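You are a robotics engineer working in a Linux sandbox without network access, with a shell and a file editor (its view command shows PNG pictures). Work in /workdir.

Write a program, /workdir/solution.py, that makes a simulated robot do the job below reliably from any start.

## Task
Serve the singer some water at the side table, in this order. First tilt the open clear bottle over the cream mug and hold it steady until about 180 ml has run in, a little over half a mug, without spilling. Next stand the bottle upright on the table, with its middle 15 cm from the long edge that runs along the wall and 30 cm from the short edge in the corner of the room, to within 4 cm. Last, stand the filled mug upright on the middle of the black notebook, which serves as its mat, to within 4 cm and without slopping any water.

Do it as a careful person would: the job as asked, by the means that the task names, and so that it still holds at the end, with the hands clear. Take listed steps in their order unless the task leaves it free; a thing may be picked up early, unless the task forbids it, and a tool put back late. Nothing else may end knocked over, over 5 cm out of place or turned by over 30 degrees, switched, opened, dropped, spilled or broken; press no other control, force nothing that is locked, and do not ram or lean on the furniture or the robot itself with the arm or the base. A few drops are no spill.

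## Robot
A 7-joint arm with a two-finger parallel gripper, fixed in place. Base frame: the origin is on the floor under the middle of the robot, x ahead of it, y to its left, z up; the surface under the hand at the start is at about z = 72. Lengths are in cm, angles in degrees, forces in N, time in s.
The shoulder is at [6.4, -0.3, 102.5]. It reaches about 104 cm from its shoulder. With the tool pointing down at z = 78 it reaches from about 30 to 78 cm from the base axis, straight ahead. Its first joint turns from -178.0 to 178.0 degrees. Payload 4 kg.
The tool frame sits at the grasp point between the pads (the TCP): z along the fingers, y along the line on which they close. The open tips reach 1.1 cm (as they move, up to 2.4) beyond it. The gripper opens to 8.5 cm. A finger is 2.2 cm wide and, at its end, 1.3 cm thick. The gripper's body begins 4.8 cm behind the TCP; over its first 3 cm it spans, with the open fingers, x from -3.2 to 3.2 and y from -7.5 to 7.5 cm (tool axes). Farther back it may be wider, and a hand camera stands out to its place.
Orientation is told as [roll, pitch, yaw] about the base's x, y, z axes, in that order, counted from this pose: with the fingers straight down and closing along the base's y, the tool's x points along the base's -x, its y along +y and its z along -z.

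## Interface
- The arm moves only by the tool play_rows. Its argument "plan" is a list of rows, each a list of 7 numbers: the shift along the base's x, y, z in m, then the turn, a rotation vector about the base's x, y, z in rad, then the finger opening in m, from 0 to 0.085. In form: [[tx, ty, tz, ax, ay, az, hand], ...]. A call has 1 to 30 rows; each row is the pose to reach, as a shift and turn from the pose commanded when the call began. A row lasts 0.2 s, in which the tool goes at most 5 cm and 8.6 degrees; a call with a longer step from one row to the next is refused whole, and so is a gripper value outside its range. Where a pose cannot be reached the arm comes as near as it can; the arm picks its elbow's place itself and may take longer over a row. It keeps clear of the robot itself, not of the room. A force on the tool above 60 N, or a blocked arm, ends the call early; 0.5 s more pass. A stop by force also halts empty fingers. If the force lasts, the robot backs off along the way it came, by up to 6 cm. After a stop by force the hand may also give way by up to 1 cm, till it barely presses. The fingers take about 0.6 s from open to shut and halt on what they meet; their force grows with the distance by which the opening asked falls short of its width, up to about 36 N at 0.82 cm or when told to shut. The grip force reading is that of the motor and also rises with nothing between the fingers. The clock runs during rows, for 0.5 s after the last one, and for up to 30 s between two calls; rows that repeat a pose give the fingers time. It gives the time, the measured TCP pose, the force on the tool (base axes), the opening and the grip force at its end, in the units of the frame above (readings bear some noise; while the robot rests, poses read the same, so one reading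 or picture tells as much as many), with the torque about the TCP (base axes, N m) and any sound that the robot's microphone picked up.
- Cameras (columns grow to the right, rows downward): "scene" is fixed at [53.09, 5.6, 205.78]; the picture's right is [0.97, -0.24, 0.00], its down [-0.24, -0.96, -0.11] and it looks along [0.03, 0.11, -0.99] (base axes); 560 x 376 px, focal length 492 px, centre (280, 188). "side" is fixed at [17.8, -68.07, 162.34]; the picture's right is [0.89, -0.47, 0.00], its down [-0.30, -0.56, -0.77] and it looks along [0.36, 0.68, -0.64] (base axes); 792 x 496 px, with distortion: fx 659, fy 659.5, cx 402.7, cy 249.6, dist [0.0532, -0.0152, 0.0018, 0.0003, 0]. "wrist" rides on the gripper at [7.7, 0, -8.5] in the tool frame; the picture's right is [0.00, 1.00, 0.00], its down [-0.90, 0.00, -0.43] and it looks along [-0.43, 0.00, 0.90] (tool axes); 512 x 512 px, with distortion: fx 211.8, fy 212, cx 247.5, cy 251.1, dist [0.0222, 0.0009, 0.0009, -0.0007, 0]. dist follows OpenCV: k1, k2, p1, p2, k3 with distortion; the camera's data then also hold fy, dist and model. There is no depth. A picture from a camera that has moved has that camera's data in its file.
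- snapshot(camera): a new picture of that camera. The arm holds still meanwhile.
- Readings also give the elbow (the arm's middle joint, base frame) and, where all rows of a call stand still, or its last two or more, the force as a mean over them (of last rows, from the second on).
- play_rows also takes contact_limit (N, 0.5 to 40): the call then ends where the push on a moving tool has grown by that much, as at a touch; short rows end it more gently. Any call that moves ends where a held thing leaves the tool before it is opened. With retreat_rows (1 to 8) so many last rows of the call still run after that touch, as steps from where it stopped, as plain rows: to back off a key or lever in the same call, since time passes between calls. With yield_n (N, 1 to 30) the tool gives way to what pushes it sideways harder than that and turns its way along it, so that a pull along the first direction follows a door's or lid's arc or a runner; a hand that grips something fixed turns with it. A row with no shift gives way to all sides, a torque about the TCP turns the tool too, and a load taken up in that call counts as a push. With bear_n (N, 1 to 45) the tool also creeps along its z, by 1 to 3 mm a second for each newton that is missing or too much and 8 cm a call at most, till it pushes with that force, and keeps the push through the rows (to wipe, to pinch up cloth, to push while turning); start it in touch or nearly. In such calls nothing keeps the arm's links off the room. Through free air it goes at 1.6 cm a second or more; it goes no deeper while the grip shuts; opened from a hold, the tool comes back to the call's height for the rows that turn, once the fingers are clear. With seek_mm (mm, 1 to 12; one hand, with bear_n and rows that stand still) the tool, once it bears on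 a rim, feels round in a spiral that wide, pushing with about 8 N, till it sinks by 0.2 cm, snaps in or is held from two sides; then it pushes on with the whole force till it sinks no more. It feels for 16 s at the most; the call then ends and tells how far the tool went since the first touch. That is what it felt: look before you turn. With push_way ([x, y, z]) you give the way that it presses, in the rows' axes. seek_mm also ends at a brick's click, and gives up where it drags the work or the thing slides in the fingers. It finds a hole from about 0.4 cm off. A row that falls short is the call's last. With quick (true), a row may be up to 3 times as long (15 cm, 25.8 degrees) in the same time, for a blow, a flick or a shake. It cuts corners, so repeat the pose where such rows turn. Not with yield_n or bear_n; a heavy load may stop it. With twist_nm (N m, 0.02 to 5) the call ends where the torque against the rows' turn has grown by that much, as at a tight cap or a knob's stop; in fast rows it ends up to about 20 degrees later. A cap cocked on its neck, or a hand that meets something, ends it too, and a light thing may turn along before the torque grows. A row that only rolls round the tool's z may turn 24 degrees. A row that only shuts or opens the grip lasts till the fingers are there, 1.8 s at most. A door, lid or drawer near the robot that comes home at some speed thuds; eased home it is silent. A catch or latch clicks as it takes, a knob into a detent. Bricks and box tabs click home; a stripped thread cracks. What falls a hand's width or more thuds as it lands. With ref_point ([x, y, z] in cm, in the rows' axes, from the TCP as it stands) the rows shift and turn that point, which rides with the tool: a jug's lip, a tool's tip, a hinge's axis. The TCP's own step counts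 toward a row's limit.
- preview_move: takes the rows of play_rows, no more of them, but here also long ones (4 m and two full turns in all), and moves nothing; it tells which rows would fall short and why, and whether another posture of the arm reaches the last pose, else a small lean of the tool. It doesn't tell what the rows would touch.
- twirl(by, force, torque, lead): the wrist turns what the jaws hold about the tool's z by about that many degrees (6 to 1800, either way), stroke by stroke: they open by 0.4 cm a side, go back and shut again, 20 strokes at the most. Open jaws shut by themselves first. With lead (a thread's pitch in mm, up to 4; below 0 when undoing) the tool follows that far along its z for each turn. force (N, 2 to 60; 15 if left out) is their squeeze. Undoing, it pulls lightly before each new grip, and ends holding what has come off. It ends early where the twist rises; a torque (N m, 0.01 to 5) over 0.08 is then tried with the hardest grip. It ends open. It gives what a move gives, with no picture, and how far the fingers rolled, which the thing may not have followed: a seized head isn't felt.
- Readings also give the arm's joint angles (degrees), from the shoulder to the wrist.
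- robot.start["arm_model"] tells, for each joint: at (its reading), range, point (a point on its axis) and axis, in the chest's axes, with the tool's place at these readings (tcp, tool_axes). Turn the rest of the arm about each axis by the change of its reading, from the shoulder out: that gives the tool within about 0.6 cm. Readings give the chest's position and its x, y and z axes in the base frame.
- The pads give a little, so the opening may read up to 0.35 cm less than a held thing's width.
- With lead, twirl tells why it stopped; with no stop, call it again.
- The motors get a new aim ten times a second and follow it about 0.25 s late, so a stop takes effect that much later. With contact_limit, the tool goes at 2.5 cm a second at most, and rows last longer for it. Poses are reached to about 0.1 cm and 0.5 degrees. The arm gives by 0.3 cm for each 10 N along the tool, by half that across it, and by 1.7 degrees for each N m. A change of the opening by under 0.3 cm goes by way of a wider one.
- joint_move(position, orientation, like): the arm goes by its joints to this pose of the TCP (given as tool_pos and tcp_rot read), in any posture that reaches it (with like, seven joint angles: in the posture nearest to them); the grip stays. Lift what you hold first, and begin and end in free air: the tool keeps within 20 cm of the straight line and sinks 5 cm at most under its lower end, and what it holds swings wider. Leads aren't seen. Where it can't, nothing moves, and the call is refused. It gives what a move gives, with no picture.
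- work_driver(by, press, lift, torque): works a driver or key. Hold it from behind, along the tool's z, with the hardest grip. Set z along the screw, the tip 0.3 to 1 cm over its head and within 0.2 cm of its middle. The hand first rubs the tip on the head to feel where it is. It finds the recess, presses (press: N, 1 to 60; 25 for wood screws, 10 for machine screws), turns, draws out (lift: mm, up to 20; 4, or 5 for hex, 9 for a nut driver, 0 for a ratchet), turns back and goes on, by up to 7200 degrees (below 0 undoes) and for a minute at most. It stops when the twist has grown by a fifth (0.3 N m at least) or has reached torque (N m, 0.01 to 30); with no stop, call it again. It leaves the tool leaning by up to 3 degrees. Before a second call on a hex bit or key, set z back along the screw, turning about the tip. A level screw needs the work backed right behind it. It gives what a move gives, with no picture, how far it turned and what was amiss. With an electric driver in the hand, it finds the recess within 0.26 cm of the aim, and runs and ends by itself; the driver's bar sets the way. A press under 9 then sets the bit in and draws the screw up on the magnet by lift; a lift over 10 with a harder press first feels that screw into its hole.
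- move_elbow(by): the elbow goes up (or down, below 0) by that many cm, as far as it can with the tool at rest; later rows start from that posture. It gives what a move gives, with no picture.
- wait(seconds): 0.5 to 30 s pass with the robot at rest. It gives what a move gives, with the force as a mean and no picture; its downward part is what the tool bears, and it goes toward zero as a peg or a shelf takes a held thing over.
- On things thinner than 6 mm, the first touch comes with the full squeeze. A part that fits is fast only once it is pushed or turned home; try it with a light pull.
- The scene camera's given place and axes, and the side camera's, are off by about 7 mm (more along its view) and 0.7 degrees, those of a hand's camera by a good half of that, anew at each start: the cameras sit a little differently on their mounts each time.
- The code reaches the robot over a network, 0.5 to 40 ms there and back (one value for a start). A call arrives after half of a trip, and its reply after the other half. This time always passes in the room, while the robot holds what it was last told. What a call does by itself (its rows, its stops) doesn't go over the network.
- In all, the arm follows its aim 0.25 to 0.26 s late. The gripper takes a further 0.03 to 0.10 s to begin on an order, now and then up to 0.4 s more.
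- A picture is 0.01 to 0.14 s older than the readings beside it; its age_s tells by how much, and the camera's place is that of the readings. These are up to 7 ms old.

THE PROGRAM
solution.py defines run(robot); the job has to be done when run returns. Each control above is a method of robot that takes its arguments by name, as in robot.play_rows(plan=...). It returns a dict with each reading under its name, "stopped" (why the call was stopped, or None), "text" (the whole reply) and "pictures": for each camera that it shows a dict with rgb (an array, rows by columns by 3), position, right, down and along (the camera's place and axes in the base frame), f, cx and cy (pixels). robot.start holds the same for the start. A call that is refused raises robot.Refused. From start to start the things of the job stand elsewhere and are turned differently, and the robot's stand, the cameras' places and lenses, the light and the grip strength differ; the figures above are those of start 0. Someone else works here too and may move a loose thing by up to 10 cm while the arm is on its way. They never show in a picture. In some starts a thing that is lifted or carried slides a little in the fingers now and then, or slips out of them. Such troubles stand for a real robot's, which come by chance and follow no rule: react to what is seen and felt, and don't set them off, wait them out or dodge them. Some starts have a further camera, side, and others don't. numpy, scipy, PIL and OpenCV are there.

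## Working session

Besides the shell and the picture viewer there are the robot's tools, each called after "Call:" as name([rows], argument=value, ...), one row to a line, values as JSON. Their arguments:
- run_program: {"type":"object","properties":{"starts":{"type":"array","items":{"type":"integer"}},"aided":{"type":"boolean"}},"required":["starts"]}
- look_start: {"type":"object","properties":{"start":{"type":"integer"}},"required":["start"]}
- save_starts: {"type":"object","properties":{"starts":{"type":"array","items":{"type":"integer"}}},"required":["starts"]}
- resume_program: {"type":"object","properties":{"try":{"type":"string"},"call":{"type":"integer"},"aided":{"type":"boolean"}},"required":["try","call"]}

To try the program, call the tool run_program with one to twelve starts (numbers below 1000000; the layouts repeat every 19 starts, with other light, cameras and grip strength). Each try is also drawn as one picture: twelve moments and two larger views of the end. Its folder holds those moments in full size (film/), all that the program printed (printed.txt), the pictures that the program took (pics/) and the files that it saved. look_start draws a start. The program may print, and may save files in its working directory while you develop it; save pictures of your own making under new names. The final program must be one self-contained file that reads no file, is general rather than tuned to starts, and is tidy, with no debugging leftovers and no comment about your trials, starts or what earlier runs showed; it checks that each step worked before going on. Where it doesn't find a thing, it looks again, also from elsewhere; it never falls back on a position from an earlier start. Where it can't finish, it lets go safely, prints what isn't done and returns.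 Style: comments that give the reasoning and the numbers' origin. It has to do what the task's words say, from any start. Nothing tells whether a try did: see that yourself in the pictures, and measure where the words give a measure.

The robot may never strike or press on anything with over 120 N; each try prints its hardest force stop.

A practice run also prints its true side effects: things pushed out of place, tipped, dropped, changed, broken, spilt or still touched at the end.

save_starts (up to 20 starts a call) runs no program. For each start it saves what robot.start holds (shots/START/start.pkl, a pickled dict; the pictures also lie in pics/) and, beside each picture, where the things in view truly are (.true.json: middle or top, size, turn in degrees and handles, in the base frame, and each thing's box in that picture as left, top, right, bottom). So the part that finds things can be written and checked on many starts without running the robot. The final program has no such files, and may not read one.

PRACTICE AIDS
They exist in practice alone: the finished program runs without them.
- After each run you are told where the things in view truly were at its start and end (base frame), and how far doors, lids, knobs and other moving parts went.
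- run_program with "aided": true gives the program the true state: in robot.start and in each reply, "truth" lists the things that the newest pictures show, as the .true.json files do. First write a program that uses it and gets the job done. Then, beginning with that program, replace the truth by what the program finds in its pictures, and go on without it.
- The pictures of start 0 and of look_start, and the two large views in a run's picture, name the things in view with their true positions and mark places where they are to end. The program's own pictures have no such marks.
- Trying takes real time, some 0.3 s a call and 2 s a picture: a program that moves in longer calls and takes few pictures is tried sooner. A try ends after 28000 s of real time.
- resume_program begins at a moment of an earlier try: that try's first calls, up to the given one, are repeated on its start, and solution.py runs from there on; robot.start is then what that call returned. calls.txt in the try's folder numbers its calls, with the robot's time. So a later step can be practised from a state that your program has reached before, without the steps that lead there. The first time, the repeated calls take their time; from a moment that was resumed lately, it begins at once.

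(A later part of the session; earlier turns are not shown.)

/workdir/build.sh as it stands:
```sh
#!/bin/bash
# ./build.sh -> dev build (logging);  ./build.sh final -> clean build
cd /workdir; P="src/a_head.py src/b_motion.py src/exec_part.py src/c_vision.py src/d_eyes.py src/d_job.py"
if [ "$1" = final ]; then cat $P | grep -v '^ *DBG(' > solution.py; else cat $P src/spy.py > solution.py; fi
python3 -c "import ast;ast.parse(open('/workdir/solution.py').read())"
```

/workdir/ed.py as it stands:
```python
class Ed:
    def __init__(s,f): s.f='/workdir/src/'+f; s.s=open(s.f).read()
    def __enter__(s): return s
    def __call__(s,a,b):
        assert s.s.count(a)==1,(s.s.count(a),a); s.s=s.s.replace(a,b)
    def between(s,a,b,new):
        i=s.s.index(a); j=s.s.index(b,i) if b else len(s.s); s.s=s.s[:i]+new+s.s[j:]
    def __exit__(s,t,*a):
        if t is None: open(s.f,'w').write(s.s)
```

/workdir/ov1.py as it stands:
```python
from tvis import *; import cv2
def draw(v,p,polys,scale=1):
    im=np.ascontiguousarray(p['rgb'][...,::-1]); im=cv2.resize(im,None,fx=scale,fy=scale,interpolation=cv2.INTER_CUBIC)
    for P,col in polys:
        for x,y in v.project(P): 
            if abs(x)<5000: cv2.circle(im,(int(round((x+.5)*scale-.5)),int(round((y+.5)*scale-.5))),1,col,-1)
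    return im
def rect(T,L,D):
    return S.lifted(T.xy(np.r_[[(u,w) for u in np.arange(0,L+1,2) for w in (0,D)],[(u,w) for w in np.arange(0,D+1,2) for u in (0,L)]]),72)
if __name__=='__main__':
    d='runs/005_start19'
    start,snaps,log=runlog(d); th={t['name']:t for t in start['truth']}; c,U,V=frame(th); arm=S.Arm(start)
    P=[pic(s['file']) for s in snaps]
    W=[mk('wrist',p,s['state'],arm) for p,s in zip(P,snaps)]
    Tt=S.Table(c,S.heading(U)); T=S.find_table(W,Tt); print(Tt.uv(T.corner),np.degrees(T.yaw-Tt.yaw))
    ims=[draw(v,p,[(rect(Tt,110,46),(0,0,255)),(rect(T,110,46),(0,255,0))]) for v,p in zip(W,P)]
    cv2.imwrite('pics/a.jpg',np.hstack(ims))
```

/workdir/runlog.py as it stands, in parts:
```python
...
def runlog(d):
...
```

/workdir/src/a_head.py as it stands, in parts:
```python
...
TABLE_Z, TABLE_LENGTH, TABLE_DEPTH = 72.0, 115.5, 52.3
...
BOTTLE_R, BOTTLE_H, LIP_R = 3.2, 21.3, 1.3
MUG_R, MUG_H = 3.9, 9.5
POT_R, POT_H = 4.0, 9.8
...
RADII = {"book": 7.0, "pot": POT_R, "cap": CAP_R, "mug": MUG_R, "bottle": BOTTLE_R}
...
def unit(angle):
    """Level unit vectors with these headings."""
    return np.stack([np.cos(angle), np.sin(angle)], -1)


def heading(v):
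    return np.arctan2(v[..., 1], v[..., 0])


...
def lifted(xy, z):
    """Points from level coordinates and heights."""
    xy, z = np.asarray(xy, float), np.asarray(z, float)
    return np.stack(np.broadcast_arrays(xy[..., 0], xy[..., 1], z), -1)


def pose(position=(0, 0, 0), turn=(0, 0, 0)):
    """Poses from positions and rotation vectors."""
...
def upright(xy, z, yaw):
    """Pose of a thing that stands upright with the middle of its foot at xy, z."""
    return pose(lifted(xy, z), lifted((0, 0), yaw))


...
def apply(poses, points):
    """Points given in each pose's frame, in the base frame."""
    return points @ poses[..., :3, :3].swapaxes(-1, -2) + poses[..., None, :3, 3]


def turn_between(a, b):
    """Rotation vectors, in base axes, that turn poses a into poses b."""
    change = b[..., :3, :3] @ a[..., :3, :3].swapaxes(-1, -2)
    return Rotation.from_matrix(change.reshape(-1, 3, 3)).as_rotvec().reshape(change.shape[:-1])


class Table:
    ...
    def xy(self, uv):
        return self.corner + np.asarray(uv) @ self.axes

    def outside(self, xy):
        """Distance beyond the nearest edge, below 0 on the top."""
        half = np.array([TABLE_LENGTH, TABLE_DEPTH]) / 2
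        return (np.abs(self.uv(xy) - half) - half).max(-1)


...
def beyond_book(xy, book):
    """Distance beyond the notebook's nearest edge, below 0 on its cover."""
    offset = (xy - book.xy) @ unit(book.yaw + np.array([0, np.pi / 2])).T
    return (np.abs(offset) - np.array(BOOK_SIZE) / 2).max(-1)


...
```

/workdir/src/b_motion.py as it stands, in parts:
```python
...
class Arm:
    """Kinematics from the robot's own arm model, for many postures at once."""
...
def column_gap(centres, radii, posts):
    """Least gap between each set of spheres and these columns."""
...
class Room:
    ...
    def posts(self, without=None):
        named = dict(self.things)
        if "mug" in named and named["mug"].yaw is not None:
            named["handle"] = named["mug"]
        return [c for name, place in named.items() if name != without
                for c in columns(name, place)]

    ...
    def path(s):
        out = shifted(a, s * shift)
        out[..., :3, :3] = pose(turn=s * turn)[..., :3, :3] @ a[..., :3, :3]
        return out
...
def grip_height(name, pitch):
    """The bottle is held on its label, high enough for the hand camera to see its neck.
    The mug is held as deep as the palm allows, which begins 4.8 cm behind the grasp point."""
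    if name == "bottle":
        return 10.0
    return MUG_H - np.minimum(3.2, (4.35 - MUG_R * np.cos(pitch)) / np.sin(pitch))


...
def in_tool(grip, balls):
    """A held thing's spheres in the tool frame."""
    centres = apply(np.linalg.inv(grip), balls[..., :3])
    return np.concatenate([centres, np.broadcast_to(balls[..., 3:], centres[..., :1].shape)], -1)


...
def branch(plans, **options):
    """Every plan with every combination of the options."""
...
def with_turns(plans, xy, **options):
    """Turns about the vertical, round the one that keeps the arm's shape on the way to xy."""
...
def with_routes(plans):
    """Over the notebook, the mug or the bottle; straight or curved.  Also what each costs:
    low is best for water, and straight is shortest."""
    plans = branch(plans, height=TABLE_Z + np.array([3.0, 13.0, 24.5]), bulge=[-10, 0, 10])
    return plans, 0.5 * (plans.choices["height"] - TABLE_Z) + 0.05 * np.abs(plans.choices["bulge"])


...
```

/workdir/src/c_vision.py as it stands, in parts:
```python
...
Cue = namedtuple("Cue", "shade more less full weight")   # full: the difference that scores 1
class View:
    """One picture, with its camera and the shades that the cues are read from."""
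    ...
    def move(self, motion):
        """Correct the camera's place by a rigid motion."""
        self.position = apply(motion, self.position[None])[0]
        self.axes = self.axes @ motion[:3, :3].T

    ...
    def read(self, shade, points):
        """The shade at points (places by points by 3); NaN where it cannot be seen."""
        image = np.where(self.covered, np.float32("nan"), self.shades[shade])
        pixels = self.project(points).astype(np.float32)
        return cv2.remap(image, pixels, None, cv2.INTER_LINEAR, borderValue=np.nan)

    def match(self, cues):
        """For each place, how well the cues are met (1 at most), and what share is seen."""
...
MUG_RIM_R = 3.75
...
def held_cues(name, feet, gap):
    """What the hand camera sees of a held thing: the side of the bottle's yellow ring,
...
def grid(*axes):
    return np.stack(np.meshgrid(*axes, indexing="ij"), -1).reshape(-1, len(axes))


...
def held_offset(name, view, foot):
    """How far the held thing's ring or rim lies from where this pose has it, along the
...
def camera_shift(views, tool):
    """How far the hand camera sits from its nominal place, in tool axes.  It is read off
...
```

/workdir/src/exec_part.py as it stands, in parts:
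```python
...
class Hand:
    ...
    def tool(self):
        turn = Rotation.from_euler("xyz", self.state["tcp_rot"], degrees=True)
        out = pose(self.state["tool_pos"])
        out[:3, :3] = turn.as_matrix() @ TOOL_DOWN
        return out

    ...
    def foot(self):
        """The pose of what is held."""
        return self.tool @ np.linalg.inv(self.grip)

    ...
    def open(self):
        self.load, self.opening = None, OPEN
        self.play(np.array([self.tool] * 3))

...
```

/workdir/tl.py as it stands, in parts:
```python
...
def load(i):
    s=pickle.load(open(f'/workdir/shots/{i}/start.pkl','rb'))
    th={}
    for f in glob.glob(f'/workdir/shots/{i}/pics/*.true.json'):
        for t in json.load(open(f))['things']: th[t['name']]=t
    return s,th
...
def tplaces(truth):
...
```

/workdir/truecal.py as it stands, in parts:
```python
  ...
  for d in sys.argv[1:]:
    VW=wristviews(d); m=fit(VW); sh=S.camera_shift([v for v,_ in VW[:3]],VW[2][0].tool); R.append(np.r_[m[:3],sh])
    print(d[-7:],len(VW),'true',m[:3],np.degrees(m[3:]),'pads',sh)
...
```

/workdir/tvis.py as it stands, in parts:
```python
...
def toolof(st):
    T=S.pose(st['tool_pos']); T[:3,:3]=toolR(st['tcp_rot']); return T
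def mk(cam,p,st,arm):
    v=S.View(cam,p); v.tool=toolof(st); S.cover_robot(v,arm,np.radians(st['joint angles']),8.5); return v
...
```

```bash
cd /workdir && export OMP_NUM_THREADS=1
./build.sh; cat tvis.py | head -30; cat > mkheld.py <<'E'
# cache of wrist views with a held thing + true foot pose
from ov1 import *; import pickle,glob,os
out=[]
for d in sorted(glob.glob('runs/0*_start*')):
    if not os.path.exists(d+'/log.pkl') or int(d[5:8])<8: continue
    start,snaps,log=runlog(d); arm=S.Arm(start)
    if len(snaps)<3 or not snaps[0]['truth']: continue
    W=[mk('wrist',start['pictures']['wrist'],start,arm)]+[mk('wrist',pic(s['file']),s['state'],arm) for s in snaps[:2]]
    sh=S.camera_shift(W,W[-1].tool); first=True
    for s in snaps:
        w=s['state']['grip_width']
        if w>8.3: first=True; continue
        if s['cam']!='wrist': continue
        name='mug' if w>7 else 'bottle'; t=[t for t in s['truth'] or [] if name in t['name']]
        if t: out.append(dict(file=s['file'],state={k:s['state'][k] for k in('tool_pos','tcp_rot','grip_width','joint angles')},name=name,shift=sh,truth=t[0],first=first))
        first=False
pickle.dump(out,open('held.pkl','wb')); print(len(out),sum(o['name']=='mug' for o in out))
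E
python3 mkheld.py; grep -h "^\[.*\] \(tilt\|poured\)" runs/010_start{39,41,43,44,45,46,49,50,52}/out.txt | awk '{printf "%s %s %s | ", substr($3,1,1),$4,$5; if ($3=="poured" && $4>1) print ""}'
```

```text
from runlog import *; from tl import frame,tplaces; from geo import toolR
import solution as S, time, sys
np.set_printoptions(precision=2,suppress=True,linewidth=200)
def toolof(st):
    T=S.pose(st['tool_pos']); T[:3,:3]=toolR(st['tcp_rot']); return T
def mk(cam,p,st,arm):
    v=S.View(cam,p); v.tool=toolof(st); S.cover_robot(v,arm,np.radians(st['joint angles']),8.5); return v
if __name__=='__main__':
  for d in sorted(glob.glob('runs/00[56]*')):
    start,snaps,log=runlog(d); th={t['name']:t for t in start['truth']}; c,U,V=frame(th); arm=S.Arm(start); t0=time.time()
    first=[mk(k,p,start,arm) for k,p in start['pictures'].items() if k!='side']
    T0=S.find_table(first); t1=time.time()
    W=[v for v in first if v.camera=='wrist']+[mk('wrist',pic(s['file']),s['state'],arm) for s in snaps]
    sh=S.camera_shift(W,W[-1].tool)
    for v in W: v.position+=v.tool[:3,:3]@sh
    T=S.find_table(W,T0); g=c+30*U+15*V
    out=f"{d[-2:]} sh{sh} T0 {np.linalg.norm(T0.xy(S.SPOT)-g):.1f} T {T.xy(S.SPOT)-g}"
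    G=T.xy(S.grid(np.arange(0,116,1.),np.arange(0,53,1.))); G2=T.xy(S.grid(np.arange(0,116,2.),np.arange(0,53,2.)))
    for n,tn in(('mug','mug'),('bottle','water bottle'),('book','notebook'),('pot','pen pot'),('cap','lid')):
        f=S.search(n,W,G2 if n=='book' else G,3); e=np.linalg.norm(f[0][2].xy-tplaces(th)[n][0]) if tn in th else -1
        sec=[x[0] for x in f[1:] if np.linalg.norm(x[2].xy-f[0][2].xy)>3]+[0]
        out+=f" |{n} {f[0][0]:.2f}/{f[0][1]:.1f} ({sec[0]:.2f})"+(f" e{e:.2f}" if e>=0 else '')
        if n=='mug':
            y,s=S.handle_yaw(W,f[0][2].xy); out+=f" h{np.degrees(S.wrap(y-np.radians(th['mug']['yaw']))):.0f} {s:.1f}"
    print(out,f'{t1-t0:.1f} {time.time()-t1:.1f}s')
219 67
p 0.00 3.21 | t 81.44 3.04 | t 83.44 3.22 | t 85.44 2.94 | t 87.44 2.68 | t 89.44 2.00 | t 90.53 1.73 | t 91.09 1.54 | t 91.39 1.33 | p 177.37 1.47 | 
p 0.00 3.27 | t 81.18 3.20 | t 83.18 3.14 | t 85.18 2.89 | t 87.18 2.43 | t 88.99 1.96 | t 89.89 1.72 | t 90.31 1.46 | p 184.51 1.46 | 
p 0.00 3.15 | t 81.70 3.28 | t 83.70 3.39 | t 85.70 2.79 | t 87.70 2.62 | t 89.70 2.07 | t 91.05 1.68 | t 91.62 1.41 | p 184.51 1.34 | 
p 0.00 3.17 | t 81.62 3.17 | t 83.62 3.17 | t 85.62 2.75 | t 87.62 2.70 | t 89.62 2.39 | t 91.55 1.95 | t 92.61 1.53 | t 92.91 1.40 | p 188.58 1.32 | 
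p 0.00 3.15 | t 81.70 3.03 | t 83.70 3.14 | t 85.70 2.73 | t 87.70 2.33 | t 89.55 1.96 | t 90.68 1.54 | t 90.99 1.44 | p 185.52 1.33 | 
p 0.00 3.18 | t 81.57 3.09 | t 83.57 2.88 | t 85.57 2.56 | t 87.57 2.15 | t 89.01 1.71 | t 89.59 1.41 | p 187.56 1.34 | 
p 0.00 3.24 | t 81.31 3.17 | t 83.31 2.86 | t 85.31 2.70 | t 87.31 2.42 | t 89.16 1.89 | t 89.98 1.56 | p 177.37 1.50 | 
p 0.00 3.27 | t 81.18 3.12 | t 83.18 3.16 | t 85.18 3.24 | t 87.18 2.65 | t 89.18 2.18 | t 90.50 1.91 | t 91.30 1.71 | t 91.70 1.40 | p 185.52 1.45 | 
p 0.00 3.11 | t 81.88 3.29 | t 83.88 3.15 | t 85.88 2.66 | t 87.88 2.31 | t 89.77 1.78 | t 90.62 1.48 | t 90.92 1.44 | t 91.22 1.25 | p 191.64 1.23 | 
```

```bash
cd /workdir && export OMP_NUM_THREADS=1; cat > th2.py <<'E'
from ov1 import *; import pickle
H=pickle.load(open('held.pkl','rb'))
def view(o):
    v=S.View('wrist',pic(o['file'])); v.tool=toolof(o['state']); v.move(S.pose(v.tool[:3,:3]@o['shift'])); return v
def truefoot(o,v):
    t=o['truth']; xy=tplaces([t])[o['name']][0]; z=t['centre'][2]-(4.75 if o['name']=='mug' else 10.65)
    yaw=S.heading(np.cross(v.tool[:3,1],(0,0,-1))); return S.upright(xy,z,yaw)
def arc(feet,r,h,deg): return S.apply(feet,S.lifted(r*S.unit(np.radians(deg)),h))
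if __name__=='__main__':
    M=[o for o in H if o['name']=='mug']; ims=[]; seen=set()
    for o in M:
        v=view(o); F=truefoot(o,v); key=(o['file'][5:16],round(np.degrees(np.arcsin(-v.tool[2,2]))/9),round((v.tool[2,3]-F[2,3])/1.5))
        if key in seen: continue
        seen.add(key); a=np.arange(0,360,15)
        im=draw(v,pic(o['file']),[(arc(F,3.9,9.5,a),(0,0,255)),(arc(F,3.5,9.5,a),(255,0,0))],1)[180:480,110:390]
        im=np.ascontiguousarray(im); cv2.putText(im,o['file'][14:16]+' '+str(key[1:]),(2,12),0,.45,(0,255,0),1); ims.append(im)
    print(len(ims)); ims=ims[:18]
    while len(ims)%6: ims.append(ims[0]*0)
    cv2.imwrite('pics/a.jpg',np.vstack([np.hstack(ims[k:k+6]) for k in range(0,len(ims),6)]))
E
python3 th2.py
```

```text
16
```

View /workdir/pics/a.jpg

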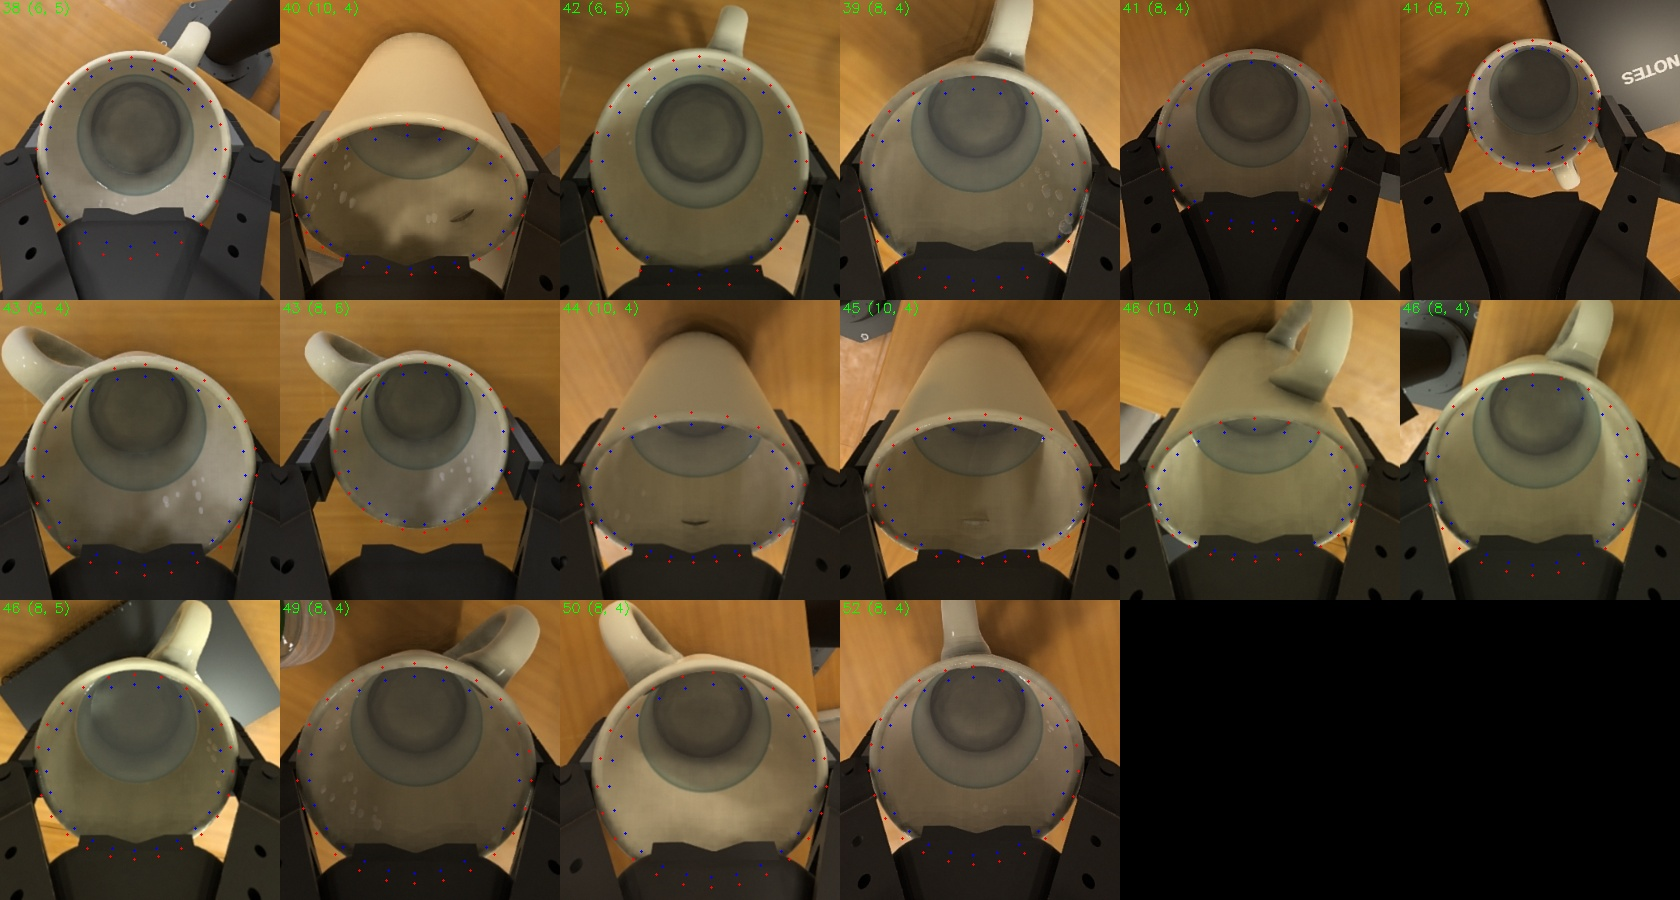

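```bash
cd /workdir && export OMP_NUM_THREADS=1; cat > th3.py <<'E'
from th2 import *
def score(v,feet,gap,W):
    def st(sh,a,b): return v.read(sh,a)-v.read(sh,b)
    far=np.arange(-70,71,10); sides=np.r_[np.arange(75,106,6),-np.arange(75,106,6)]; rest=np.r_[np.arange(-65,66,10),120,128,136,-120,-128,-136]
    A=np.nan_to_num(np.tanh(st('light',arc(feet,3.72,9.5,far),arc(feet,3.55-gap,9.5,far))/.2)).mean(1)
    B=np.nan_to_num(np.tanh(st('light',arc(feet,3.85-gap,9.5,sides),arc(feet,3.9+gap,9.5,sides))/.5)).mean(1)
    C=np.nan_to_num(np.tanh(np.abs(st('cream',arc(feet,3.85-gap,9.5,rest),arc(feet,3.9+gap,9.5,rest)))/.4)).mean(1)
    D=np.nan_to_num(np.tanh((st('cream',arc(feet,3.85-gap,9.5,rest),arc(feet,3.9+gap,9.5,rest)))/.4)).mean(1)
    return W[0]*A+W[1]*B+W[2]*C+W[3]*D
def meas(v,foot,W):
    off=np.array([0,0,-1.8]); sec=0
    for k,(fw,up,sd,gap) in enumerate(((1.5,2.9,.25,.15),(.5,.7,.15,.1),(.2,.3,.06,.06))):
        tries=off+S.grid(np.linspace(-fw,fw,21),np.linspace(-sd,sd,5),np.linspace(-up,up,31))
        sc=score(v,foot@S.pose(tries),gap,W); off=tries[sc>sc.max()-.02].mean(0)
        if k==0: sec=sc.max()-sc[np.linalg.norm(tries-off,axis=1)>1.0].max()
    return off,sc.max(),sec
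M=[o for o in H if o['name']=='mug']; V=[view(o) for o in M]
for W in [(.4,.3,.3,0),(.4,.3,0,.3),(.5,.5,0,0),(.3,.4,0,.3)]:
    R=[]
    for o,v in zip(M,V):
        F=truefoot(o,v); p=np.arcsin(min(1,-v.tool[2,2])); nom=F.copy(); nom[2,3]=v.tool[2,3]-S.grip_height('mug',p); nom[:2,3]=v.tool[:2,3]
        off,sc,sec=meas(v,nom,W); e=off-(np.linalg.inv(nom)@F)[:3,3]
        if o['first']: e0=e
        R.append([*e,*(e-e0),sc,sec])
    R=np.array(R); print(W,'err mean',R[:,:3].mean(0),'max',np.abs(R[:,:3]).max(0),'rel max',np.abs(R[:,3:6]).max(0),'score min/med',R[:,6].min().round(2),np.median(R[:,6]).round(2),'margin min/med',R[:,7].min().round(2),np.median(R[:,7]).round(2))
E
python3 th3.py
```

```text
(0.4, 0.3, 0.3, 0) err mean [ 0.32 -0.    0.14] max [0.64 0.26 0.33] rel max [0.2  0.26 0.3 ] score min/med 0.43 0.76 margin min/med 0.12 0.3
(0.4, 0.3, 0, 0.3) err mean [ 0.33 -0.    0.17] max [0.66 0.28 0.37] rel max [0.2  0.25 0.35] score min/med 0.36 0.72 margin min/med 0.1 0.33
(0.5, 0.5, 0, 0) err mean [ 0.24 -0.    0.07] max [0.62 0.32 0.36] rel max [0.48 0.25 0.39] score min/med 0.48 0.8 margin min/med 0.08 0.32
(0.3, 0.4, 0, 0.3) err mean [ 0.34 -0.    0.17] max [0.63 0.25 0.35] rel max [0.22 0.09 0.49] score min/med 0.4 0.73 margin min/med 0.11 0.35
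```

```bash
cd /workdir && export OMP_NUM_THREADS=1; sed -i 's/VW=wristviews(d);/VW=wristviews(d,11);/' truecal.py; (timeout 500 python3 truecal.py runs/010_start{39,41,43,44,45,46} > t1.txt &  timeout 500 python3 truecal.py runs/010_start{47,48,49,50,51,52} > t2.txt; wait); cat t1.txt t2.txt; cat > th4.py <<'E'
from th2 import *
for o in H:
    if o['name']=='bottle' and o['first']:
        v=view(o); F=truefoot(o,v); off,sc=S.held_offset('bottle',v,F); print(o['file'][14:16],'shift',o['shift'],'off',off,round(sc,2),'pitch',np.degrees(np.arcsin(-v.tool[2,2])).round(),'h',round(v.tool[2,3]-72,2))
E
python3 th4.py | awk '!s[$1]++'
```

```text
start39 11 true [-0.22  0.05  0.34] [ 0.03  0.2  -0.26] pads [0.1  0.18 0.45]
start41 10 true [-0.13  0.23 -1.06] [-0.3   0.16 -0.08] pads [ 0.06  0.26 -1.07]
start43 11 true [-0.42 -0.03  0.51] [-0.33  0.26  0.  ] pads [-0.13 -0.14  0.55]
start44 11 true [-0.09  0.17  0.65] [ 0.42 -0.12 -0.14] pads [0.01 0.14 0.46]
start45 11 true [-0.1   0.08  0.65] [ 0.08 -0.18 -0.02] pads [ 0.11 -0.11  0.61]
start46 11 true [-0.23  0.02  0.18] [-0.27  0.35  0.18] pads [0.11 0.11 0.29]
[-0.2   0.09  0.21  0.05  0.07  0.21] [0.11 0.09 0.59 0.08 0.15 0.59] [0.08 0.11 0.1 ]
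start47 11 true [-0.42 -0.05  0.07] [ 0.23  0.22 -0.29] pads [-0.16 -0.01  0.09]
start48 11 true [-0.6   0.41  0.44] [ 0.01 -0.26  0.32] pads [-0.34  0.23  0.42]
start49 11 true [-0.39 -0.01  0.62] [ 0.07 -0.44 -0.33] pads [-0.26 -0.01  0.6 ]
start50 11 true [-0.63 -0.42  0.45] [-0.49  0.44  0.03] pads [-0.2  -0.36  0.59]
start51 11 true [-0.69  0.11  0.87] [-0.22  0.09  0.08] pads [-0.51  0.09  0.89]
start52 11 true [-0.17  0.04 -0.06] [-0.06  0.31 -0.13] pads [ 0.19  0.11 -0.06]
[-0.48  0.01  0.4  -0.21  0.01  0.42] [0.18 0.25 0.31 0.21 0.18 0.32] [0.1  0.09 0.05]
38 shift [ 0.21  0.19 -0.55] off [0.13 0.08 0.34] 0.72 pitch 18.0 h 10.03
40 shift [0.06 0.25 0.79] off [ 0.09 -0.06  0.36] 0.44 pitch 18.0 h 9.98
42 shift [ 0.35 -0.04  0.83] off [ 0.11 -0.03  0.35] 0.5 pitch 18.0 h 9.85
39 shift [0.1  0.18 0.45] off [ 0.12 -0.09  0.35] 0.48 pitch 18.0 h 10.01
41 shift [ 0.06  0.26 -1.07] off [0.24 0.01 0.34] 0.67 pitch 18.0 h 10.09
43 shift [-0.13 -0.14  0.55] off [0.05 0.   0.31] 0.49 pitch 18.0 h 10.16
44 shift [0.01 0.14 0.46] off [ 0.25 -0.15  0.24] 0.62 pitch 18.0 h 10.1
45 shift [ 0.11 -0.11  0.61] off [0.04 0.2  0.4 ] 0.49 pitch 18.0 h 10.07
46 shift [0.11 0.11 0.29] off [ 0.26 -0.05  0.33] 0.71 pitch 18.0 h 10.12
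47 shift [-0.16 -0.01  0.09] off [ 0.09 -0.12  0.3 ] 0.51 pitch 18.0 h 9.99
48 shift [-0.34  0.23  0.42] off [1.92 0.35 0.08] 0.18 pitch 18.0 h 10.12
49 shift [-0.26 -0.01  0.6 ] off [ 0.46 -0.08  0.31] 0.2 pitch 18.0 h 10.04
50 shift [-0.2  -0.36  0.59] off [ 0.05 -0.12  0.39] 0.45 pitch 18.0 h 10.21
51 shift [-0.51  0.09  0.89] off [3.18 0.08 0.15] 0.19 pitch 18.0 h 10.1
52 shift [ 0.19  0.11 -0.06] off [ 0.1  -0.12  0.34] 0.73 pitch 18.0 h 10.05
```

```bash
cd /workdir
python3 - <<'E'
import pickle,numpy as np
log=pickle.load(open('runs/010_start41/log.pkl','rb'))
for i in (93,94,95,100): r=log[i][2]; print(i,r['tool_pos'],r['tcp_rot'],r['joint angles'],r['stopped'],np.round(log[i][1]['plan'][-1],3))
print(log[100][2]['text'][:400]); print(len(log)); print(log[0][2]['arm_model']['range'])
E
tail -12 runs/010_start41/out.txt | cut -c1-150; cat truthroom.py
```

```text
93 [23.6, 48.78, 82.1] [0.7, 18.2, -59.9] [38.7, 43.7, -35.0, 101.4, 17.0, 30.5, 42.7] None [-0.    -0.     0.006  0.005 -0.005  0.     0.   ]
94 [82.44, 7.16, 82.12] [-0.5, 18.1, -164.9] [2.0, 63.4, -4.8, 45.0, 0.2, 54.0, 11.6] None [ 0.59  -0.421 -0.002  0.002  0.01  -1.836  0.   ]
95 [82.71, 6.85, 82.07] [0.3, 18.5, -164.9] [2.2, 63.5, -4.3, 45.2, 0.6, 53.2, 11.3] None [ 0.002 -0.005 -0.007 -0.011 -0.003 -0.009  0.   ]
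100 [82.82, 6.23, 84.66] [0.4, 17.9, -165.3] [2.0, 62.5, -4.1, 42.1, 0.6, 57.9, 11.0] None [ 0.001  0.     0.037 -0.     0.007  0.     0.   ]
clock: 191.2
tool_pos: [82.82, 6.23, 84.66]
tcp_rot: [0.4, 17.9, -165.3]
force: [-0.5, 0.2, -4.6]
ft_torque: [0.01, 0.02, 0.01]
grip_width: 7.85
grip_force: 34.5
joint angles: [2.0, 62.5, -4.1, 42.1, 0.6, 57.9, 11.0]
elbow: [43.19, 0.96, 121.93]
joints allow a turn about the tool's z of: [200.0, -180.0]
chest position: [-0.01, 0.0, 102.48]
chest axes: [[1.0, 0.0, -0.0001], [0.0, 1.0, 0.0], [0.0001
101
[[-175.0, 175.0], [-126.0, 126.0], [-175.0, 175.0], [2.0, 145.0], [-175.0, 175.0], [-117.0, 117.0], [-175.0, 175.0]]
[92 t176] cap (77.4,22.0)b0.57/2.0 (77.4,21.9)
[92 t176] bottle (51.6,51.5)b0.50/2.0 (51.5,51.3)
[92 t176] carry [2.9] handle=[3.46] turn=[-1.84] end_yaw=[0.26] before=[0.] height=[75.] bulge=[0.]
[96 t186] grip 0.46 -3.84 0.56
[96 t186] held [-0.52  0.01 10.24] 71.90
[99 t186] book (91.1,-0.9,125)b0.72/1.6 (82.7,6.7,117)
[99 t186] pot (65.6,41.8)b0.51/2.0 (65.6,41.8)
[99 t186] cap (77.4,21.3)b0.56/2.8 (77.4,22.0)
[99 t186] bottle (51.6,51.5)b0.51/2.0 (51.6,51.5)
While trying to stand the mug on the notebook: no safe way was found
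While letting go: a move fell short (out of reach)
Not done: stand the mug on the notebook
from tl import *
import solution as S
POT={0:(55,10),1:(48,14),2:(36.2,8),3:(43,12),4:(66,12),5:(50,3),6:(40,8),7:(38,11),8:(42,11),9:(40,11),10:(37.8,8),11:(56,9),12:(53.5,8),13:(39,9),14:(50.1,14.9),15:(63,10),16:(60,10),17:(68,10),18:(55,10)}
def troom(i):
    s,th=load(i); c,U,V=frame(th); T=S.Table(c-.5*U-.9*V,np.arctan2(U[1],U[0]))
    P=lambda n:S.Place(np.array(th[n]['centre'][:2]),np.radians(th[n]['yaw']))
    return s,S.Room(S.Arm(s),T,dict(bottle=P('water bottle'),mug=S.Place(*tplaces(th)['mug']),book=P('notebook'),pot=S.Place(T.xy(np.add(POT[i%19],(2.9,4.6))))))
```

```bash
cd /workdir && export OMP_NUM_THREADS=1; rm -rf src_v2; cp -r src src_v2; cat > p1.py <<'E'
from ed import Ed
with Ed('a_head.py') as e:
    e('OPEN = 8.5\n','''OPEN = 8.5
# Things are carried this high.  That clears the notebook, and what slips in the fingers
# comes to stand on the table before it can leave them.
CLEAR = 2.8
''')
with Ed('b_motion.py') as e:
    e('''def carry_legs(''','''def extent(path):
    """A path's length and its turn in degrees, both reckoned at its fastest pace."""
    marks = np.array([path(s).reshape(4, 4) for s in np.linspace(0, 1, 13)])
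    return (12 * np.linalg.norm(np.diff(marks[:, :3, 3], axis=0), axis=1).max(),
            12 * np.degrees(np.linalg.norm(turn_between(marks[:-1], marks[1:]), axis=1).max()))


def pieces(path, longest):
    """A path cut into equal pieces; none if it goes nowhere."""
    length, degrees = extent(path)
    count = int(np.ceil(max(length - 0.05, (degrees - 0.5) / 6) / longest))
    return [lambda s, i=i: path((i + s) / count) for i in range(count)]


def carry_legs(''')
    e('foot_clear = 3.5 +','foot_clear = CLEAR +')
    e('''c["turn"], np.maximum(c["height"], z + 0.5),
                      c["bulge"], 2 * radius, in_tool(c["grip"], balls))''','''c["turn"], c["height"], c["bulge"],
                      2 * radius, in_tool(c["grip"], balls))''')
    e.between('def with_routes','def plan_pour','''def with_routes(plans):
    """Low, or over the mug, or over the bottle; straight or curved.  Also what each costs:
    a slip from high up would spill the water, so going round is much better."""
    plans = branch(plans, height=TABLE_Z + CLEAR + np.array([0, POT_H, BOTTLE_H]),
                   bulge=[-20, -10, 0, 10, 20])
    c = plans.choices
    return plans, 3 * (c["height"] - TABLE_Z - CLEAR) + 0.005 * c["bulge"] ** 2


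''')
    e('''    plans = with_turns(plans, mug, side=np.radians([-90, -45, 0, 45, 90]))
''','''    # Tilted forward, the bottle turns between the pads, which hold only about 0.1 N m by
    # friction.  Tilted to the side, it lies on one of them.
    plans = with_turns(plans, mug, side=np.radians([-90, -70, -45, 0, 45, 70, 90]))
    plans = plans._replace(cost=plans.cost + 30 * np.cos(plans.choices["side"]) ** 2)
''')
    e('''    def wall_gap(''','''    def is_free(self, name, xy):
        """Whether this thing could stand flat on these places, clear of all others."""
        radius, book = RADII[name], beyond_book(xy, self.things["book"])
        flat = (np.abs(book) if name == "mug" else book) > radius + 0.5
        gap = column_gap(lifted(xy[:, None], TABLE_Z), radius, self.posts())
        return flat & (gap > 1) & (self.table.outside(xy) < -radius - 1)

    def wall_gap(''')
    e('shifted by up to 2.2 of','shifted by up to 2 of'); e('np.linalg.norm(push) / 2.2','np.linalg.norm(push) / 2')
with Ed('c_vision.py') as e:
    e.between('def held_cues','    (radius, low, high), near','''def held_cues(name, feet, gap):
    """What the hand camera sees of a held thing: the side of the bottle's yellow ring, or
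    the mug's rim, which is lighter than its inside and than the fingers beside it."""
    def arc(radius, height, degrees):
        return apply(feet, lifted(radius * unit(np.radians(degrees)), height))

    def mug_edge(shade, degrees, full):
        return Cue(shade, arc(MUG_R - gap, MUG_H, degrees), arc(MUG_R + gap, MUG_H, degrees), full, 0.3)

    if name == "mug":
        far, side = np.arange(-70, 71, 10), np.arange(75, 106, 6)
        return [Cue("light", arc(MUG_RIM_R, MUG_H, far), arc(MUG_RIM_R - 0.2 - gap, MUG_H, far), 0.2, 0.4),
                mug_edge("light", np.r_[side, -side], 0.5),
                mug_edge("cream", np.r_[far, 120, 128, 136, -120, -128, -136], 0.4)]
''')
    e.between('def held_offset','def handle_yaw','''def held_offset(name, view, foot):
    """How far the held thing's ring or rim lies from where this pose has it, along the
    thing's own axes, and how well it shows there.  Things slide down, not up."""
    offset, reach = np.array([0, 0, -1.6]), np.array([1.5 if name == "mug" else 3.3, 0.25, 2.7])
    for gap in (0.15, 0.08, 0.05):
        tries = offset + reach * grid(*(np.linspace(-1, 1, count) for count in (37, 7, 37)))
        score = view.match(held_cues(name, foot @ pose(tries), gap))[0]
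        offset, reach = tries[score > score.max() - 0.02].mean(0), reach * (0.33, 0.6, 0.33)
    return offset, score.max()


''')
    e('''.argmax()]
    return shift
''','''.argmax()]
    # By the pads' shaded edges the camera seems 0.3 cm farther out than fits to whole scenes show.
    return shift - (0.3, 0, 0)
''')
    e('''RING_BAND = (1.45, 19.55, 19.97)   # the yellow ring on the neck: radius, foot and top


''','''RING_BAND = (1.45, 19.55, 19.97)   # the yellow ring on the neck: radius, foot and top

''')
E
python3 p1.py && ./build.sh && python3 mkheld.py && cat > th5.py <<'E'
from th2 import *
for name in('mug','bottle'):
    R=[]
    for o in H:
        if o['name']!=name: continue
        v=view(o); F=truefoot(o,v); nom=F.copy(); nom[:2,3]=v.tool[:2,3]; p=np.arcsin(min(1,-v.tool[2,2]))
        if o['truth']['tilt']>1: continue
        if o['first']: g=v.tool[2,3]-F[2,3]
        nom[2,3]=v.tool[2,3]-g; t=time.time()
        off,sc=S.held_offset(name,v,nom); e=off-(np.linalg.inv(nom)@F)[:3,3]; R.append([*e,sc])
        if (abs(e[2])>.4 or abs(e[0])>.5 or sc<.35) and not(name=='bottle' and o['file'][14:16] in('48','49','51')): print(o['file'],e,round(sc,2))
    R=np.array(R); ok=R[:,3]>.3; print(name,len(R),ok.sum(),R[ok].mean(0),R[ok].std(0),time.time()-t)
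E
python3 th5.py; (python3 tplan.py 0 1 2 3 4 5 6 7 8 9 > t1.txt & python3 tplan.py 10 11 12 13 14 15 16 17 18 > t2.txt; wait); cat t1.txt t2.txt
```

```text
219 67
runs/010_start44/pics/107_wrist.png [-0.4  -0.28 -0.28] 0.35
mug 63 63 [-0.   -0.    0.03  0.66] [0.16 0.12 0.14 0.16] 0.504770040512085
bottle 111 98 [ 0.06 -0.02  0.08  0.58] [0.12 0.09 0.06 0.11] 0.40123844146728516
0 B 4 12 [18. 52. 90. 44.] 74.8 0.0 4s   M 4 9 [  55. -132.  -32.   62.] 74.8 0.0 2s
1 B 4 53 [18. 49. 90. 38.] 74.8 0.0 4s   M 3 5 [ 72.  71. -14. -63.] 74.8 0.0 3s
2 B 5 28 [18. 39. 90.  5.] 74.8 0.0 4s   M 3 4 [ 72.  34.  21. -91.] 74.8 0.0 3s
3 B 3 16 [18. 80. 70. 10.] 74.8 0.0 5s   M 7 15 [  72.   50. -163. -106.] 74.8 0.0 3s
4 B 4 13 [ 18.  88. -90.  15.] 74.8 0.0 4s   M 4 12 [ 72.   4. -16. -46.] 74.8 -20.0 3s
5 B 4 12 [18. 58. 90. 43.] 74.8 0.0 7s   M 4 8 [  72. -165.   20.   31.] 74.8 0.0 3s
6 B 4 18 [18. 43. 90. 23.] 74.8 0.0 7s   M 7 9 [  90.   50. -180.  -60.] 74.8 0.0 5s
7 B 5 30 [18. 85. 70. 46.] 74.8 0.0 6s   M 7 9 [ 90.  89. 177. -92.] 74.8 0.0 5s
8 B 4 20 [18. 94. 70. 21.] 74.8 0.0 6s   M 4 7 [ 90.   3. -23. -74.] 74.8 10.0 4s
9 B 3 38 [ 18.  84.  90. -20.] 74.8 -10.0 5s   M 6 14 [  90. -146.  -35.  -23.] 74.8 -10.0 3s
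10 B 5 26 [18. 54. 90. 27.] 74.8 0.0 4s   M 10 14 [  72.   -3.  -35. -130.] 74.8 10.0 3s
11 B 4 52 [ 18.  55. -90.  18.] 74.8 -10.0 3s   M 4 6 [ 72.  36. -30. -63.] 74.8 -10.0 3s
12 B 5 16 [18. 63. 70. 65.] 74.8 0.0 6s   M 5 9 [  72. -112.   34.   34.] 74.8 10.0 2s
13 B 6 33 [ 18.  87.  90. -15.] 74.8 0.0 4s   M 4 5 [ 72.  82.  21. -94.] 74.8 0.0 3s
14 B 3 12 [18. 48. 90. 56.] 74.8 0.0 6s   M 3 4 [ 72.  82. -13. -87.] 74.8 0.0 4s
15 B 4 19 [18. 68. 70. 31.] 74.8 0.0 7s   M 4 5 [ 72. -73. -15.   8.] 74.8 0.0 4s
16 B 3 13 [18. 45. 90. 22.] 74.8 0.0 7s   M 3 7 [ 55.  93.  33. -95.] 74.8 0.0 5s
17 B 7 17 [ 18. -49.  90.  88.] 74.8 10.0 6s   M 3 4 [ 72. 113.  23. -77.] 74.8 0.0 5s
18 B 3 11 [18. 36. 90. 39.] 74.8 0.0 8s   M 4 12 [  55.  137.   38. -151.] 74.8 0.0 3s
```

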